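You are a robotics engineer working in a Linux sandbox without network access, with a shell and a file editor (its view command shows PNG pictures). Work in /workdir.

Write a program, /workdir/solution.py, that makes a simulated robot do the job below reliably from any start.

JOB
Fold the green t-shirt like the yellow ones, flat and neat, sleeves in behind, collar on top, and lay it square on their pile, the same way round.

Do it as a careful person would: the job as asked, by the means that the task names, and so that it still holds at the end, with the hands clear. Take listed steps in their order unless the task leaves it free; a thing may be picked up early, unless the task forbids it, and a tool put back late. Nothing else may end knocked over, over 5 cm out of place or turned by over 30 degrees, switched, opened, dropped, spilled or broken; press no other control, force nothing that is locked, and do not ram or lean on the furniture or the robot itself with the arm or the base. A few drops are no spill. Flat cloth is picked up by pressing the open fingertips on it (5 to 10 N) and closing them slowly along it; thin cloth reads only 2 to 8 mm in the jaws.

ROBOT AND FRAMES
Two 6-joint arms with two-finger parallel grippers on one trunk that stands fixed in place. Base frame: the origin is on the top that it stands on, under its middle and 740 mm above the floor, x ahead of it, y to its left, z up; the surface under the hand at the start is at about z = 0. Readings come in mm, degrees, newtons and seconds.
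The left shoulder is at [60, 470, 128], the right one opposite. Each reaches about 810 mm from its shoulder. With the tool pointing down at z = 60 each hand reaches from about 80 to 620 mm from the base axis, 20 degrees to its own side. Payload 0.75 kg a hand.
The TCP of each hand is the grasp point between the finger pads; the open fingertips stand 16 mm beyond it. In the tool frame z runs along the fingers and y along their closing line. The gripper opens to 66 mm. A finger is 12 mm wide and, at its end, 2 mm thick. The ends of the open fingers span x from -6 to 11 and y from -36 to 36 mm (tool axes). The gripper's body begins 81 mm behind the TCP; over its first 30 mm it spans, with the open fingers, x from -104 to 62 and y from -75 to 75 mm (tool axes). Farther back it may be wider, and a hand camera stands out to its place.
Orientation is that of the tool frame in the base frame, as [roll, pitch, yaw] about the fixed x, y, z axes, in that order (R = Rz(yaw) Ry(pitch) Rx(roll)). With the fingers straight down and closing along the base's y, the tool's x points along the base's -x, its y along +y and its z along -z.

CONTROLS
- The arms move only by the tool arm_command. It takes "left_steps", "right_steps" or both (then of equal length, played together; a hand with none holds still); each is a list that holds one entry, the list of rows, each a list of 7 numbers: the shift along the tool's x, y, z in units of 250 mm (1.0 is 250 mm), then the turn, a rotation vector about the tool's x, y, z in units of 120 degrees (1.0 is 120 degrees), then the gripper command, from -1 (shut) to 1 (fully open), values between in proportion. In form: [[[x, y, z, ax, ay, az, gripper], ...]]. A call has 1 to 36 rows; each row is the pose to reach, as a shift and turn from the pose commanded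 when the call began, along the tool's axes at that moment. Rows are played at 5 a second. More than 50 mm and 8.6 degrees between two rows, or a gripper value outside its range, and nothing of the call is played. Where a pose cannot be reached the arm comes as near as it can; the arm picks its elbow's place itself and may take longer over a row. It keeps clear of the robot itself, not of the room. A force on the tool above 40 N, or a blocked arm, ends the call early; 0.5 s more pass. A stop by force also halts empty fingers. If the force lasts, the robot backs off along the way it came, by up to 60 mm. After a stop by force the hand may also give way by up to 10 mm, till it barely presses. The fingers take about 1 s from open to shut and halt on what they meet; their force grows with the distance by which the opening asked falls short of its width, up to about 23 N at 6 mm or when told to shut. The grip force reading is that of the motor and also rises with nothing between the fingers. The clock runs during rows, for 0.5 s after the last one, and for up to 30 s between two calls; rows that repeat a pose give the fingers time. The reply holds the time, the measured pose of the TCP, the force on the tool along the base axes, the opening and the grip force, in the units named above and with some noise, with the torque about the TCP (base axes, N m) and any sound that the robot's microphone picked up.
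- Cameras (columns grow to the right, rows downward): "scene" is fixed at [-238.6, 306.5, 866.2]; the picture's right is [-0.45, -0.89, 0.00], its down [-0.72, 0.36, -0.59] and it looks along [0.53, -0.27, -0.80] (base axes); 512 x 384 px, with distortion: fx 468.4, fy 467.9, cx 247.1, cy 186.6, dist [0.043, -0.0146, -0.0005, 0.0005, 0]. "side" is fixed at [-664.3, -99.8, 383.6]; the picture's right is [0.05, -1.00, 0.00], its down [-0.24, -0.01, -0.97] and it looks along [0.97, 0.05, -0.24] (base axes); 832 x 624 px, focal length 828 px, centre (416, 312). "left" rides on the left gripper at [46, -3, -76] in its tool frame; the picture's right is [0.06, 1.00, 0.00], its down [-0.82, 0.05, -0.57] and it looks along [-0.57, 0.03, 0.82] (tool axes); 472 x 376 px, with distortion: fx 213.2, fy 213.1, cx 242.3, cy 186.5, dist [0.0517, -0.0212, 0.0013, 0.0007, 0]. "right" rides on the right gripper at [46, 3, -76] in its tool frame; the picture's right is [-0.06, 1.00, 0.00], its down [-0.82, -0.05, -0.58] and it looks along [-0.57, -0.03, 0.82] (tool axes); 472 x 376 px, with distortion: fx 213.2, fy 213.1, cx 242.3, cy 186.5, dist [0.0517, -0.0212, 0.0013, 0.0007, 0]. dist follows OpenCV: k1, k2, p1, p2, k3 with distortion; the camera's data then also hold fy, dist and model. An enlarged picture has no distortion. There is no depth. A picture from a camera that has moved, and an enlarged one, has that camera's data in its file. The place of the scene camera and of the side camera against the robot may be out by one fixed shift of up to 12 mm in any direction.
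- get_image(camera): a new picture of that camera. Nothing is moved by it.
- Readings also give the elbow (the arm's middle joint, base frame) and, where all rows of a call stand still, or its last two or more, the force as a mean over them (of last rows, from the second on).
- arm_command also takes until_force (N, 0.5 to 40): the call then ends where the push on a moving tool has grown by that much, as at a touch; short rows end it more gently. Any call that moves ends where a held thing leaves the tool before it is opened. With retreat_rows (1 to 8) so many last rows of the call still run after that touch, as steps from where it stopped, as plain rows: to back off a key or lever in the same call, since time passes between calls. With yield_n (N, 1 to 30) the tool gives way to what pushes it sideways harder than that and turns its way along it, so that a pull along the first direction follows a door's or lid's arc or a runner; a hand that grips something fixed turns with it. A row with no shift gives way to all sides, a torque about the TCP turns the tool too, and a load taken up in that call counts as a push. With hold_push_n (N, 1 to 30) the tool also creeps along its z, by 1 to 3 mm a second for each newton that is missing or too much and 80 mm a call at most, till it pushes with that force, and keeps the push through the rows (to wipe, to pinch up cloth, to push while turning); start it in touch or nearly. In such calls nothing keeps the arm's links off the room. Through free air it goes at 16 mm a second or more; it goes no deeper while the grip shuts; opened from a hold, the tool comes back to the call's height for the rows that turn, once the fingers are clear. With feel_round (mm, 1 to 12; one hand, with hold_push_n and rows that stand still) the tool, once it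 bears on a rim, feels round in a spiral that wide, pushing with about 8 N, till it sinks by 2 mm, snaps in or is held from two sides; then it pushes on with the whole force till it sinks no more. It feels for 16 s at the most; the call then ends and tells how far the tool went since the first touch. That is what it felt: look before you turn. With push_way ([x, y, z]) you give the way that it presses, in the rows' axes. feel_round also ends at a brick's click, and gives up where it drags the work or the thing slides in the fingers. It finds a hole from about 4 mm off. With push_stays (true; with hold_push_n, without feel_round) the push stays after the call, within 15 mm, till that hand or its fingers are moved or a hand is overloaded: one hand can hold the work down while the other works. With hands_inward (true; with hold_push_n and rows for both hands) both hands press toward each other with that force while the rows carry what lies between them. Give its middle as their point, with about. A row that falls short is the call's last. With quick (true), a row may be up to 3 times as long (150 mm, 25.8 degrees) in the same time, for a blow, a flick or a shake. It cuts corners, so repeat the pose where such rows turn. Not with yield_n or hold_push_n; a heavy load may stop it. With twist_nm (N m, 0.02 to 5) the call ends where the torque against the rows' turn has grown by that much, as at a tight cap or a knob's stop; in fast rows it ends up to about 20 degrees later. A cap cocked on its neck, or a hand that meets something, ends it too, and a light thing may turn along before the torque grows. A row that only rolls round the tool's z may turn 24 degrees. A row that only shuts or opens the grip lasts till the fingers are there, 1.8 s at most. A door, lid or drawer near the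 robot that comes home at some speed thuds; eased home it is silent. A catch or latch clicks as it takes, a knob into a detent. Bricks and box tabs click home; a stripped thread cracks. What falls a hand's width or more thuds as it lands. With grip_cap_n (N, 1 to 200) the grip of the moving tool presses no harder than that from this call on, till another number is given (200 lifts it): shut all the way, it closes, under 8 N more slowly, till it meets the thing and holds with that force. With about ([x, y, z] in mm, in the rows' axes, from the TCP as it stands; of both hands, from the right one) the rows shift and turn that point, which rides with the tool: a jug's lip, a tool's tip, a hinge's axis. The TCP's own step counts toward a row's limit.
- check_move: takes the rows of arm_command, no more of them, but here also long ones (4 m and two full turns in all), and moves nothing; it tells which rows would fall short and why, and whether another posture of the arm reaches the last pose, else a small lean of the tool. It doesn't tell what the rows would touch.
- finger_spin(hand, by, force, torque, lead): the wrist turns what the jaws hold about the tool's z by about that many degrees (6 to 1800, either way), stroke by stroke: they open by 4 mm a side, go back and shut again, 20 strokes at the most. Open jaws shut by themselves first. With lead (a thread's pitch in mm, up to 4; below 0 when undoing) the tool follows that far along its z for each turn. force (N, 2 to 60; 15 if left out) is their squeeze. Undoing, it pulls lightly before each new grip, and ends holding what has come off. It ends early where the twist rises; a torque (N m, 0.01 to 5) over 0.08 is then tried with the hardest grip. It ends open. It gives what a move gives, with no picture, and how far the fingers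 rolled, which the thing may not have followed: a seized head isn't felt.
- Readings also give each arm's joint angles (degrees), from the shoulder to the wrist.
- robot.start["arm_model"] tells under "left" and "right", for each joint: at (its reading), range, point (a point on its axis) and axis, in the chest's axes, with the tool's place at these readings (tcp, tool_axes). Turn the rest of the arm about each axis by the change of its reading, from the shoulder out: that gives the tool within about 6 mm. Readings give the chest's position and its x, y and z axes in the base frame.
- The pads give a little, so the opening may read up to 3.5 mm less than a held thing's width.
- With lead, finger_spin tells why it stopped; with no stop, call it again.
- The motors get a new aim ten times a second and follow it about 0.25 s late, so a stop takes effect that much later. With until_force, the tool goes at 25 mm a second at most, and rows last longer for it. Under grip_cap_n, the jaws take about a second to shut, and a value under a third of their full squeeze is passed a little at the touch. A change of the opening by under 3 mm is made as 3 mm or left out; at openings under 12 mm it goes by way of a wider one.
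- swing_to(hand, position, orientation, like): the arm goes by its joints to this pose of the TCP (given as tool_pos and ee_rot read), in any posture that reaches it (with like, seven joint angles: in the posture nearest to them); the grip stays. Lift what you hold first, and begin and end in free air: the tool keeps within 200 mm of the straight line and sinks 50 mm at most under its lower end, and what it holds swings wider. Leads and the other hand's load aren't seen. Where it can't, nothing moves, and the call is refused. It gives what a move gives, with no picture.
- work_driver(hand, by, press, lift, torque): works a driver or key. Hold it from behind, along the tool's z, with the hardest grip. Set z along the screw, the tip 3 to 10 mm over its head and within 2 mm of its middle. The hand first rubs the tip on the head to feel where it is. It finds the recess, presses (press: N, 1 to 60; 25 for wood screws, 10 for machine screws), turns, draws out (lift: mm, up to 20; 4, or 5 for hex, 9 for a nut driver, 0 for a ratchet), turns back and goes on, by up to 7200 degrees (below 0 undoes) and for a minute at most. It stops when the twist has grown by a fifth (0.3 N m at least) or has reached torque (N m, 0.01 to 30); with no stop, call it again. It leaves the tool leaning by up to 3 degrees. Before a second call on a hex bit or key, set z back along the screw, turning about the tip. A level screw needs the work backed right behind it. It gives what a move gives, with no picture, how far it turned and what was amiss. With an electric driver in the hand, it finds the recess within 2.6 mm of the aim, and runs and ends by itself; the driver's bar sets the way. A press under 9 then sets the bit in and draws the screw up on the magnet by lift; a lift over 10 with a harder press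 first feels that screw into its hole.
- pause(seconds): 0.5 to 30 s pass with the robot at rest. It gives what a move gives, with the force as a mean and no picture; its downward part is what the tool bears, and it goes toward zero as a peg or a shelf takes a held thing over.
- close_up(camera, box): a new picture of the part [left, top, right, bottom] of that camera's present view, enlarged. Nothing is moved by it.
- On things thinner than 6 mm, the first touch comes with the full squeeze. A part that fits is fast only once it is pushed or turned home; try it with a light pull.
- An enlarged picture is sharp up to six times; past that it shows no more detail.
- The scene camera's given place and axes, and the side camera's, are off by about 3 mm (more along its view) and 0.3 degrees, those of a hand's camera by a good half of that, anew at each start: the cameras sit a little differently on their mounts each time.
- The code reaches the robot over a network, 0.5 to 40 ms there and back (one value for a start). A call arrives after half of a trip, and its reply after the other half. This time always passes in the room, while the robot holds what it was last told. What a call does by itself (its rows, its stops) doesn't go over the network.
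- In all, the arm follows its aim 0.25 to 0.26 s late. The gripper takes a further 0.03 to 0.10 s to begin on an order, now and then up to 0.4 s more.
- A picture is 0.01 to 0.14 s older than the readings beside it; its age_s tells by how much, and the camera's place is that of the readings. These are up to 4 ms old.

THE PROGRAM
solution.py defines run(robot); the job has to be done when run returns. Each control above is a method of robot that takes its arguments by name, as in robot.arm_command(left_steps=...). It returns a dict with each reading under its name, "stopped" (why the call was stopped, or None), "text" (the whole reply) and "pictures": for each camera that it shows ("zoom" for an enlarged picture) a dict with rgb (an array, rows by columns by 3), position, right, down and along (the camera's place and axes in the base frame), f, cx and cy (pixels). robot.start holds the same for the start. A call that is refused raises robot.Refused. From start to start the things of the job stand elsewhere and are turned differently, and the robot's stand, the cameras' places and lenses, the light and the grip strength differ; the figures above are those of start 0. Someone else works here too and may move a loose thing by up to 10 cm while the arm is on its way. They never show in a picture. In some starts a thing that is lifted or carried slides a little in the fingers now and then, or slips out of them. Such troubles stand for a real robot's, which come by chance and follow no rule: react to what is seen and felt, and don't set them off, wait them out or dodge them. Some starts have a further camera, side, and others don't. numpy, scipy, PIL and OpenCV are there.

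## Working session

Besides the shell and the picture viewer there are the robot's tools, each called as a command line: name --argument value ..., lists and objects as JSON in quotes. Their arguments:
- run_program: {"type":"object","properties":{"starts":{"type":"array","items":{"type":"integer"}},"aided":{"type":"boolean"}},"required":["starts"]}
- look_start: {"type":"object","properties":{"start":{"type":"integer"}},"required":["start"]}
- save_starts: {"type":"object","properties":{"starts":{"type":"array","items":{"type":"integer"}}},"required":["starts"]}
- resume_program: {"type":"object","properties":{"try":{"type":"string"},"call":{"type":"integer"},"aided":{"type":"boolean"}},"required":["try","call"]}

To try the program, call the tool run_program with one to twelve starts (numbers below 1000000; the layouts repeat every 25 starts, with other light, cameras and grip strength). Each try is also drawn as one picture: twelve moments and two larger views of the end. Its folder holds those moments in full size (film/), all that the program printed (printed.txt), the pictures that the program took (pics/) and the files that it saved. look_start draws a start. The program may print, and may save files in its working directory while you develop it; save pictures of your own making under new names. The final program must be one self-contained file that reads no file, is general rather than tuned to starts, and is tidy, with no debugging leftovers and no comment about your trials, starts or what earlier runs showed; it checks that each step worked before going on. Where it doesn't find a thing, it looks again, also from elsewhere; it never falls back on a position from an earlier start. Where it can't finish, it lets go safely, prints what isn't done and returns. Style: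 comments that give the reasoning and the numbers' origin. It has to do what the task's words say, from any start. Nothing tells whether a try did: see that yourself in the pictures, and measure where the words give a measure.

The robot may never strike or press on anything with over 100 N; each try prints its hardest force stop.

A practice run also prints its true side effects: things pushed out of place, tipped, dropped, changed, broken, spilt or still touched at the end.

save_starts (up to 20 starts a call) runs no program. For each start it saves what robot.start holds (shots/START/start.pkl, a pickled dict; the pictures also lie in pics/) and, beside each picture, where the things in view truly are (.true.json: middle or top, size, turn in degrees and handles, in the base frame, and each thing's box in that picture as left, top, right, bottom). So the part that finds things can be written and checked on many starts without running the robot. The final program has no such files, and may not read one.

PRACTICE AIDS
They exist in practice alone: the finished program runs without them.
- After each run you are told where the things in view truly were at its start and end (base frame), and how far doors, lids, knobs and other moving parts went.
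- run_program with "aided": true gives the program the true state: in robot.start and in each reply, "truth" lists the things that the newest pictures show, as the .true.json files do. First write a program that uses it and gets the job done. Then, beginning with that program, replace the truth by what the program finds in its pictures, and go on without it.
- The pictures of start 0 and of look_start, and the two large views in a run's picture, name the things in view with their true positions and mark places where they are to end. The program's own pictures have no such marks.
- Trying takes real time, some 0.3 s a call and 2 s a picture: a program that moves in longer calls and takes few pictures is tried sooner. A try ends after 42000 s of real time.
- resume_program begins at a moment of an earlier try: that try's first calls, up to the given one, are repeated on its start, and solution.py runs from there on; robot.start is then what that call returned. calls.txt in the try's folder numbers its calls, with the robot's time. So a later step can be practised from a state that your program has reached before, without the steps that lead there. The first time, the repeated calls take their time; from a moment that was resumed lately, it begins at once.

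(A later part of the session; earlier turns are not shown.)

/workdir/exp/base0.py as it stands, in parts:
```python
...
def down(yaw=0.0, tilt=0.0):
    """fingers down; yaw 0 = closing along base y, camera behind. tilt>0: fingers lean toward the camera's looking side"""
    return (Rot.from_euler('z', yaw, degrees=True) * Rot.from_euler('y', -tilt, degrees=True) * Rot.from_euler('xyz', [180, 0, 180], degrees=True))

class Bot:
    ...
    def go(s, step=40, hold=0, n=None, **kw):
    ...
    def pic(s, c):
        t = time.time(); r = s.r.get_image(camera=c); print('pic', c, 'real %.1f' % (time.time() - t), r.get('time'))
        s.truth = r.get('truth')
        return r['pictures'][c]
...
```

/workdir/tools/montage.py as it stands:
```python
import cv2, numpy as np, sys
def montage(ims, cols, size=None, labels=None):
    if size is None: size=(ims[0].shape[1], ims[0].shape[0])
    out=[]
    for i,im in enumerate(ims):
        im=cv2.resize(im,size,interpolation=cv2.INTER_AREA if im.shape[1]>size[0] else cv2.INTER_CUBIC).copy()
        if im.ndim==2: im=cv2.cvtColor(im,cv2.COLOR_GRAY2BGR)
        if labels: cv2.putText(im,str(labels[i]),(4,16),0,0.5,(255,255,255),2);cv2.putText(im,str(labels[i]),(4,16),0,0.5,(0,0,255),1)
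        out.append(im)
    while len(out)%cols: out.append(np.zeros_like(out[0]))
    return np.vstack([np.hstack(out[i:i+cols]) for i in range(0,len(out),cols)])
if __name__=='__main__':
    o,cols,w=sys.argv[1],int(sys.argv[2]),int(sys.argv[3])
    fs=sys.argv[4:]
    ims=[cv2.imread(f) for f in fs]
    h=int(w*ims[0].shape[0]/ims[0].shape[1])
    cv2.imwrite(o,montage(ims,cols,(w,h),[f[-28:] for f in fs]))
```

View /workdir/runs/004_start1/film.png

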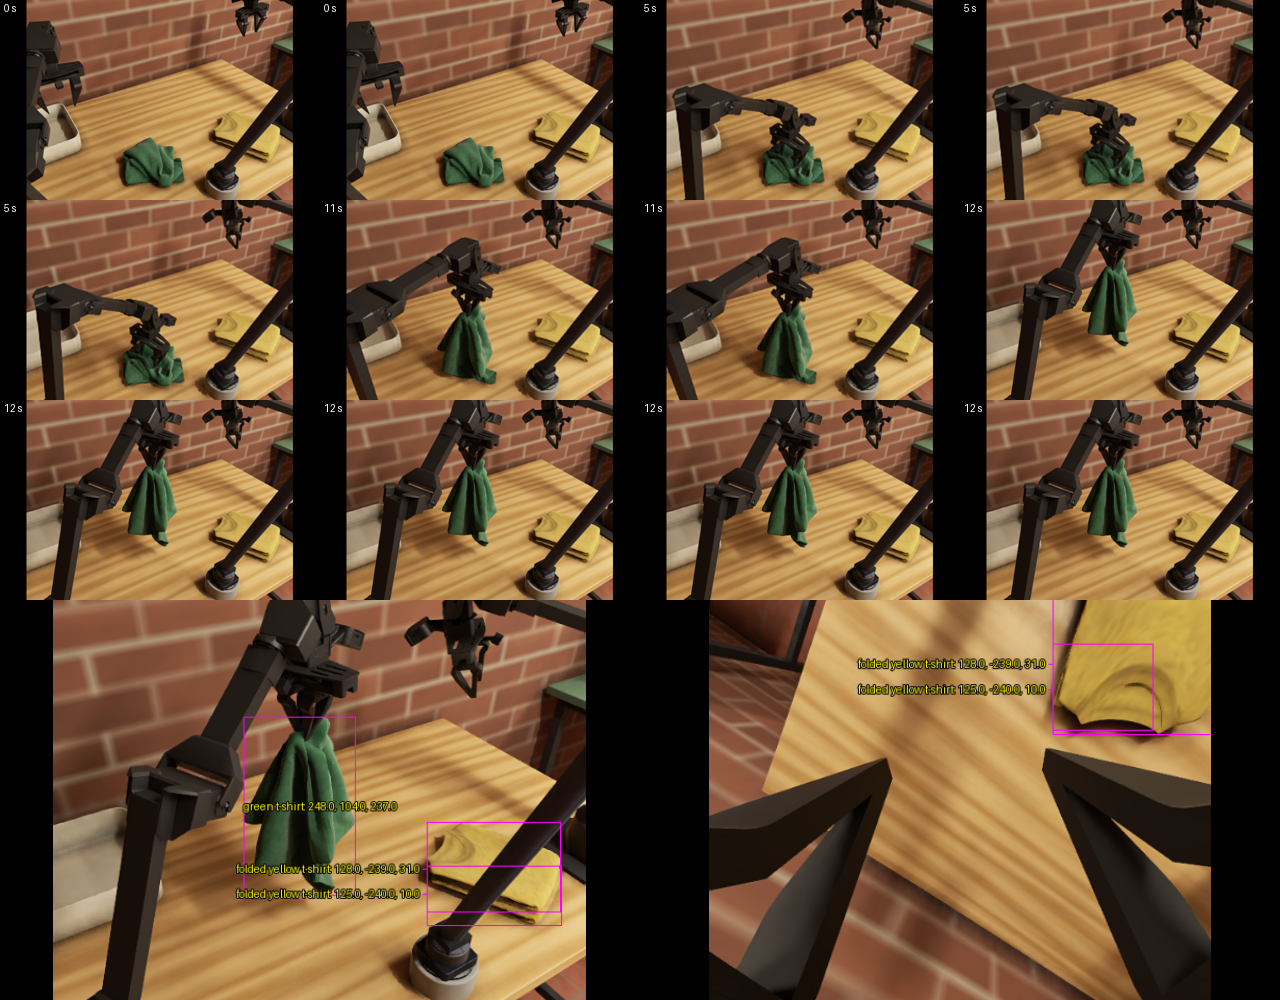

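```bash
cd /workdir; which gcc g++ cc clang tcc rustc go as ld make node; python3 --version; pip list 2>/dev/null; lscpu | head -30; python3 tools/montage.py view/a.png 3 600 runs/004_start1/pics/{002_left,006_left,009_left,004_zoom,016_side,018_right}.png
```

```text
Python 3.13.15which: no gcc in (/usr/local/sbin:/usr/local/bin:/usr/sbin:/usr/bin:/sbin:/bin)
which: no g++ in (/usr/local/sbin:/usr/local/bin:/usr/sbin:/usr/bin:/sbin:/bin)
which: no cc in (/usr/local/sbin:/usr/local/bin:/usr/sbin:/usr/bin:/sbin:/bin)
which: no clang in (/usr/local/sbin:/usr/local/bin:/usr/sbin:/usr/bin:/sbin:/bin)
which: no tcc in (/usr/local/sbin:/usr/local/bin:/usr/sbin:/usr/bin:/sbin:/bin)
which: no rustc in (/usr/local/sbin:/usr/local/bin:/usr/sbin:/usr/bin:/sbin:/bin)
which: no go in (/usr/local/sbin:/usr/local/bin:/usr/sbin:/usr/bin:/sbin:/bin)
which: no as in (/usr/local/sbin:/usr/local/bin:/usr/sbin:/usr/bin:/sbin:/bin)
which: no ld in (/usr/local/sbin:/usr/local/bin:/usr/sbin:/usr/bin:/sbin:/bin)
which: no make in (/usr/local/sbin:/usr/local/bin:/usr/sbin:/usr/bin:/sbin:/bin)
which: no node in (/usr/local/sbin:/usr/local/bin:/usr/sbin:/usr/bin:/sbin:/bin)
bash: lscpu: command not found
```

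View /workdir/view/a.png

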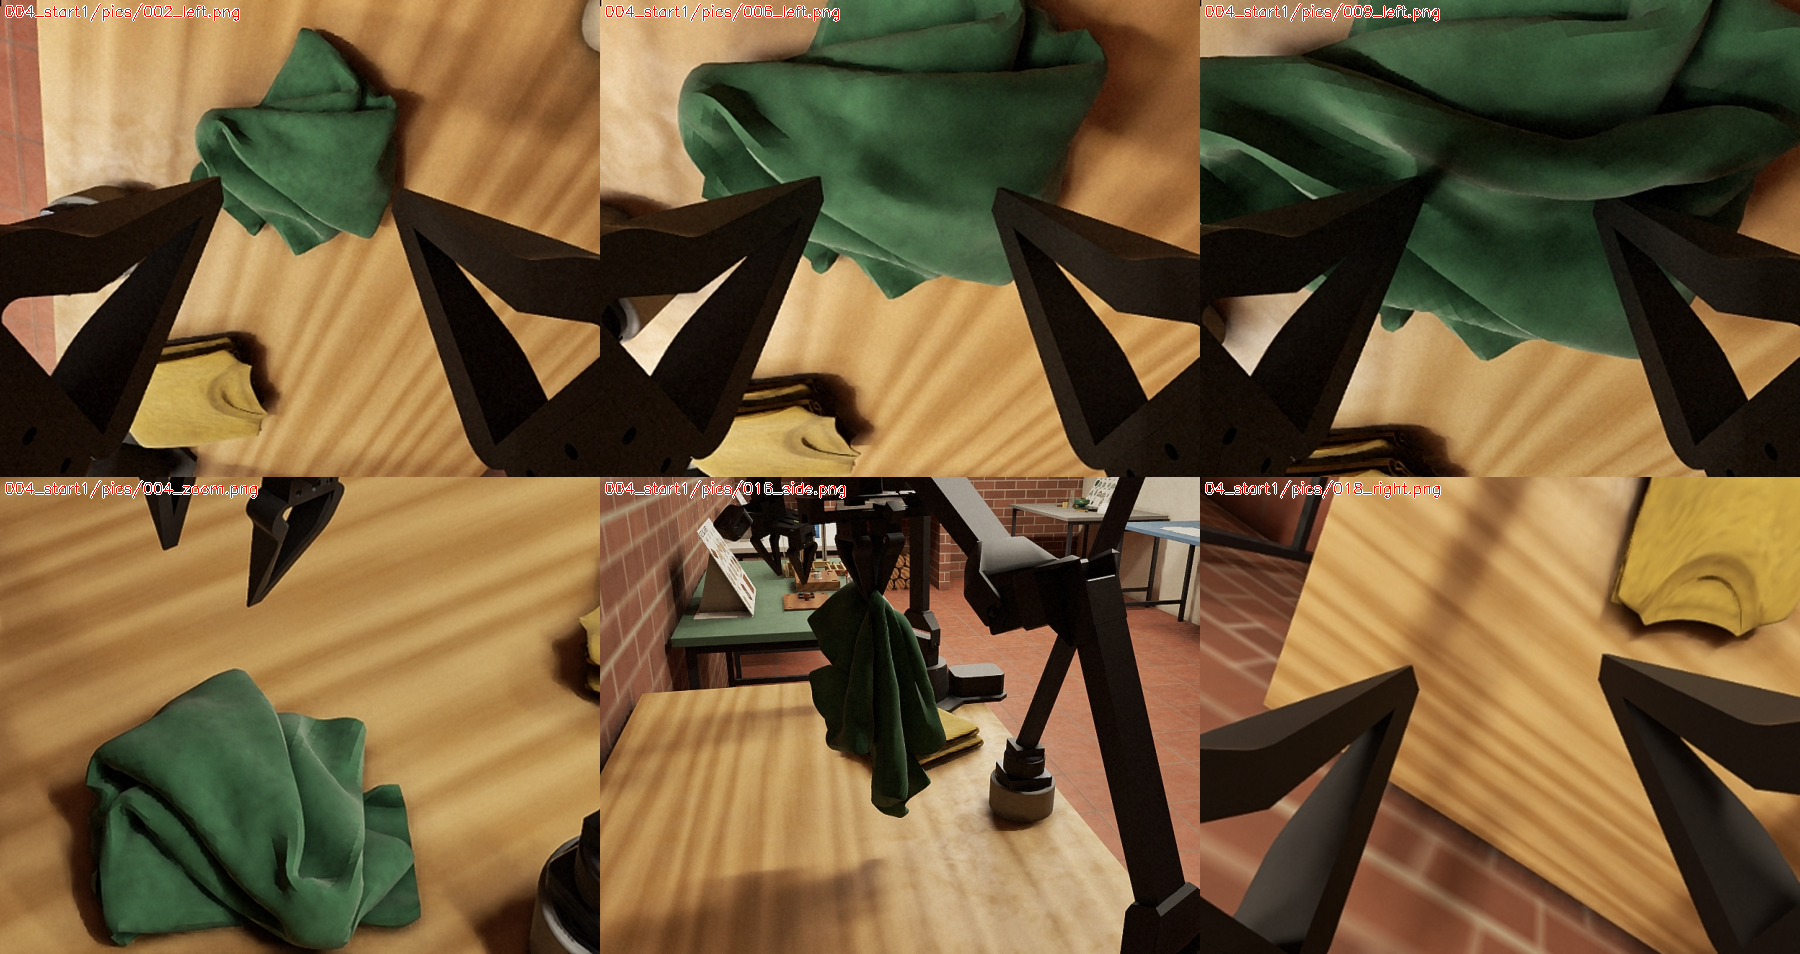

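View /workdir/view/a.png

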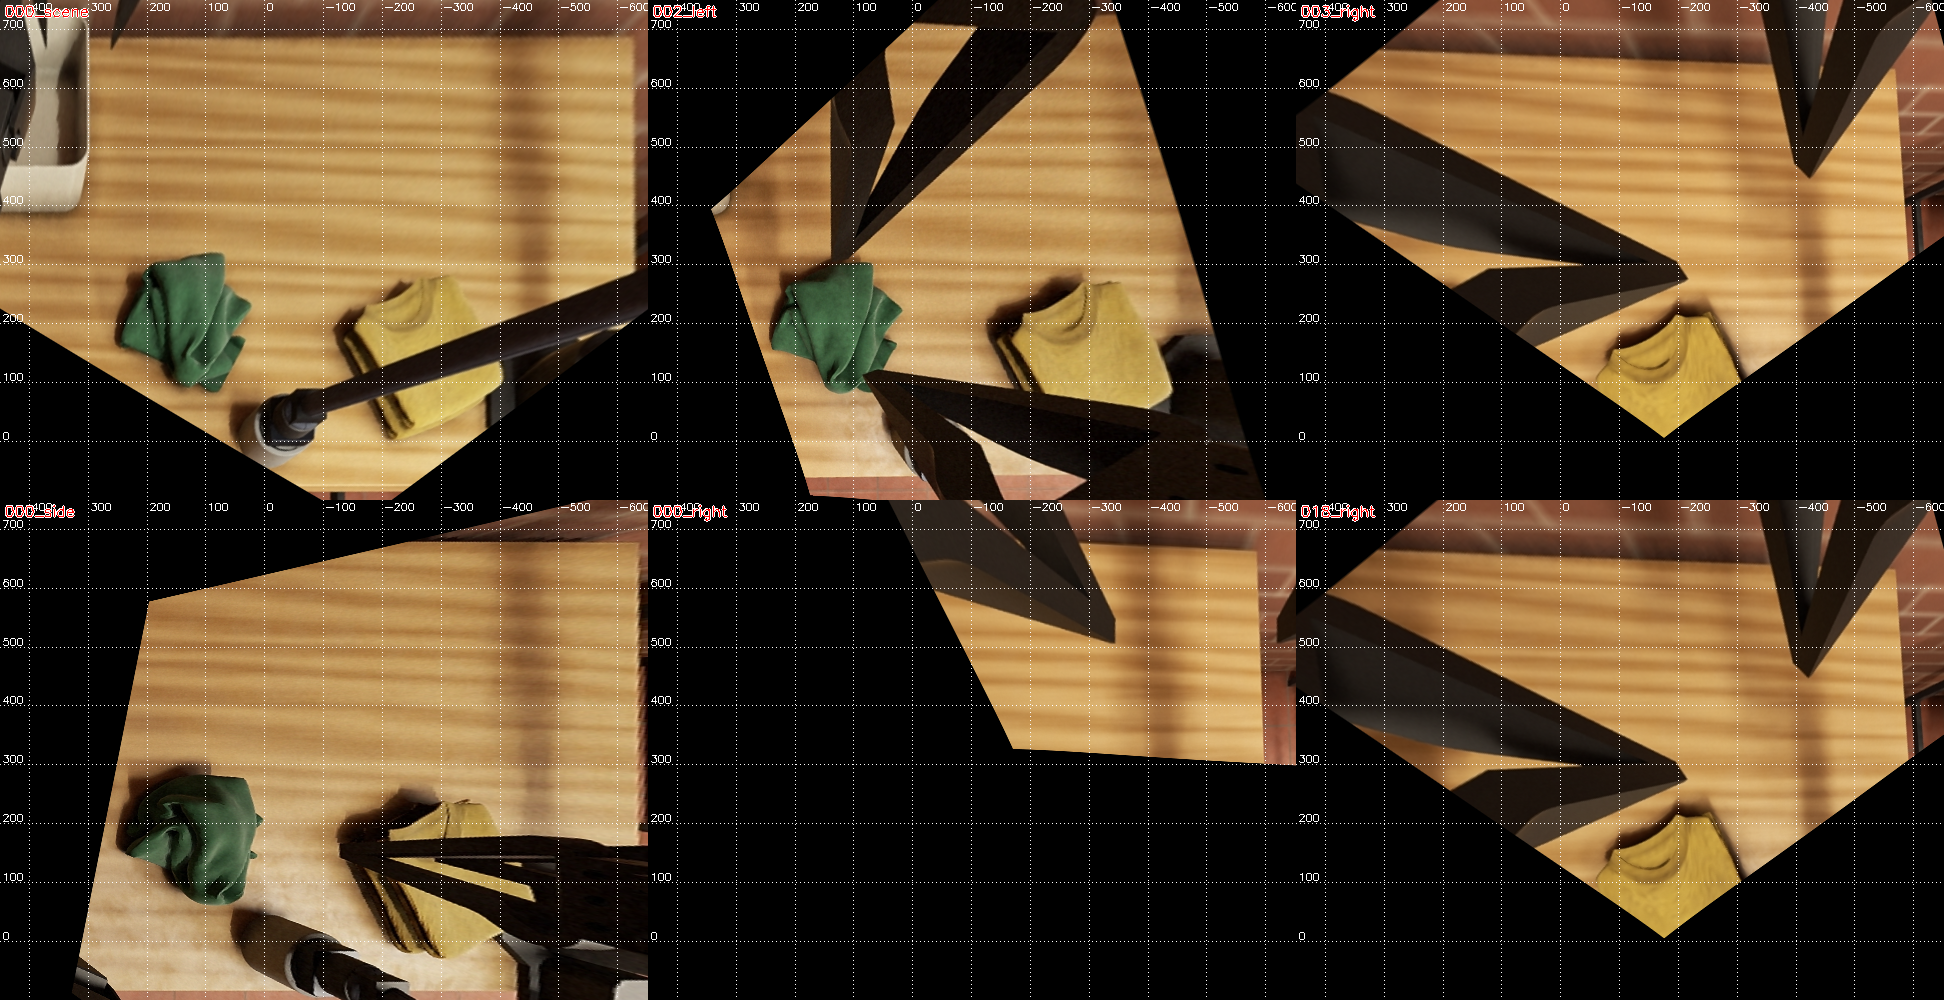

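```bash
cd /workdir; cat > exp/kin.py <<'E'
SH = {'left': np.array([60., 470., 128.]), 'right': np.array([60., -470., 128.])}
def ik(h, p, R):
    """joint angles (base, shoulder, elbow, forearm roll, wrist pitch, wrist roll) or None"""
    M = R.as_matrix(); w = np.asarray(p, float) - 200 * M[:, 2] - SH[h]
    r = np.hypot(w[0], w[1]); d = np.hypot(r, w[2]); a, b = 305.9, 300.
    if d > a + b - 0.5 or d < 60: return None
    az = np.arctan2(w[1], w[0])
    up = np.arctan2(r, w[2]) - np.arccos((a * a + d * d - b * b) / (2 * a * d))
    bend = np.pi - np.arccos((a * a + b * b - d * d) / (2 * a * b))
    F = Rot.from_euler('ZY', [az, up + bend]).as_matrix()
    e = Rot.from_matrix(F.T @ M).as_euler('ZYZ', degrees=True)
    if abs(e[0]) > 100 and e[1] < 60: e = np.array([e[0] - 180 * np.sign(e[0]), -e[1], (e[2] + 360) % 360 - 180])
    return np.array([np.degrees(az), np.degrees(up) - 11.3, np.degrees(bend) + 11.3, e[0], e[1], e[2]])
def margin(h, p, R):
    q = ik(h, p, R)
    if q is None: return -99
    return min(q[1] + 104, 70 - q[1], q[2] - 22, 178 - q[2], 175 - abs(q[3]), 126 - q[4], q[4] + 105, 175 - abs(q[5]))
def azim(h, p):
    return np.degrees(np.arctan2(p[1] - SH[h][1], p[0] - SH[h][0]))
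E
cat exp/base0.py exp/kin.py > /tmp/t.py; cat >> /tmp/t.py <<'E'
np.set_printoptions(precision=1,suppress=True)
print(ik('left',[191.4, 147.5, 218.9],Rot.from_euler('xyz',[179.6, -10.2, 105.7],degrees=True)),[68.7, 4.6, 0.0, 86.7, -1.4, 98.9, -5.8])
print(ik('right',[328.5, -331.8, 300.1],Rot.from_euler('xyz',[-179.6, -14.9, -140.7],degrees=True)),[29.2, 0.0, 0.0, 77.5, -3.4, 117.2, -11.3])
print(ik('left',[246.1, 95.0, 352.3],Rot.from_euler('xyz',[179.7, -0.2, 112.4],degrees=True)),[63.8, 23.4, 0.0, 31.5, -0.4, 125.3, -4.1])
print(down(0,20).as_matrix()[:,2], down(-75,-10).as_euler('xyz',degrees=True))
for tilt in (-20,-10,0,15,30,45,60,75,90,105):
    out=[]
    for r in range(200,801,50):
        zs=[z for z in range(0,900,10) if margin('left',[60+r,470,z],down(0,tilt))>2]
        out.append('%3d-%3d'%(min(zs),max(zs)) if zs else '   -   ')
    print('%4d'%tilt,' '.join(out))
print('     '+' '.join('%7d'%r for r in range(200,801,50)))
E
python3 /tmp/t.py
```

```text
[-68.6   4.5  86.7   1.4  98.9   5.8] [68.7, 4.6, 0.0, 86.7, -1.4, 98.9, -5.8]
[ 29.2  -0.1  77.5  -3.3 117.1 -11.3] [29.2, 0.0, 0.0, 77.5, -3.4, 117.2, -11.3]
[-63.8  23.4  31.5   0.4 125.3   4.1] [63.8, 23.4, 0.0, 31.5, -0.4, 125.3, -4.1]
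[ 0.3  0.  -0.9] [180. -10. 105.]
 -20   0-310   0-310   0-300   0-290   0-260   0-210   0-130    -       -       -       -       -       -   
 -10   0-350   0-350   0-350   0-330   0-310   0-270   0-200   0- 70    -       -       -       -       -   
   0   0-390   0-400   0-390   0-380   0-360   0-320   0-260   0-170    -       -       -       -       -   
  15   0-460   0-460   0-460   0-440   0-420   0-380   0-330   0-270   0-180   0-  0    -       -       -   
  30   0-520   0-520   0-520   0-500   0-470   0-440   0-400   0-350   0-290   0-190   0-  0    -       -   
  45  50-580   0-570   0-560   0-550   0-530   0-500   0-470   0-420   0-370   0-300   0-210    -       -   
  60 110-620  60-620  10-610   0-600   0-580   0-560   0-530   0-490   0-450   0-390   0-310   0-200    -   
  75 160-670 140-670 100-660  90-650  70-640  40-620   0-590   0-560   0-520   0-460   0-400   0-300    -   
  90 210-730 200-720 170-720 180-710 170-690 160-670 140-650 100-610  50-570   0-520   0-460  20-370 170-170
 105 270-780 240-770 260-770 270-760 280-740 280-720 260-690 240-660 210-620 160-570  50-500  90-400    -   
         200     250     300     350     400     450     500     550     600     650     700     750     800
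```

```bash
cd /workdir; cat exp/base0.py exp/kin.py > solution.py; cat >> solution.py <<'E'

def run(robot):
    print('wall', time.time())
    b = Bot(robot); log = []
    def snap(cams=('left','right')):
        for c in cams:
            p = b.pic(c); log.append((c, p, {k: v for k, v in b.last.items() if k not in ('pictures', 'text')}))
    def P(h, x, y, z, dy, tilt):
        y = y if h == 'left' else -y
        dy = dy if h == 'left' else -dy
        a = azim(h, (x, y))
        R = Rot.from_euler('z', a, degrees=True) * Rot.from_euler('y', -tilt, degrees=True) * Rot.from_euler('z', -a, degrees=True) * down(a + dy)
        if margin(h, (x, y, z), R) < 2: print('unreachable', h, x, y, z)
        return ((x, y, z), R)
    for L, Rr in [((330,200,320,0,-5),)*2, ((420,170,300,0,0),)*2, ((330,170,300,-45,0),)*2, ((330,170,300,45,0),)*2, ((250,200,300,0,-15),)*2,
                  ((380,150,200,0,0),)*2, ((350,0,200,0,10),(350,400,200,0,0)), ((350,-80,150,-40,30),(450,400,150,-40,0)), ((300,350,300,-50,0),(350,100,200,0,10)),
                  ((250,330,300,-50,0),(350,-50,150,-40,30)), ((400,150,100,-40,0),)*2]:
        b.go(left=P('left', *L), right=P('right', *Rr), step=48); snap(('left','right','scene'))
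    b.go(left=P('left', 420,130,30,-40,0), right=P('right',420,200,30,-40,0)); snap()
    for z in (18, 12, 6, 0):
        b.go(left=P('left', 420,130,z,-40,0), right=P('right',420,200,z,-40,0), hold=1)
    snap(('left','right','scene','side'))
    b.go(left=P('left', 420,130,24,-40,0), right=P('right',420,200,24,-40,0))
    b.go(left=(None,None,1), right=(None,None,1), n=5, hold_push_n=7); print(b.last['text'])
    b.go(left=(None,None,-1), right=(None,None,-1), n=6, hold_push_n=7); print(b.last['text'])
    snap()
    print(robot.check_move(left_steps=[[[0,0,0,0,0,0,-1]]])['text'])
    b.go(left=(b.cmd['left'][0]+[0,0,50],), right=(b.cmd['right'][0]+[0,0,50],))
    pickle.dump(log, open('log.pkl', 'wb'))
    print('wall', time.time())
E
```

```text
(no output)
```

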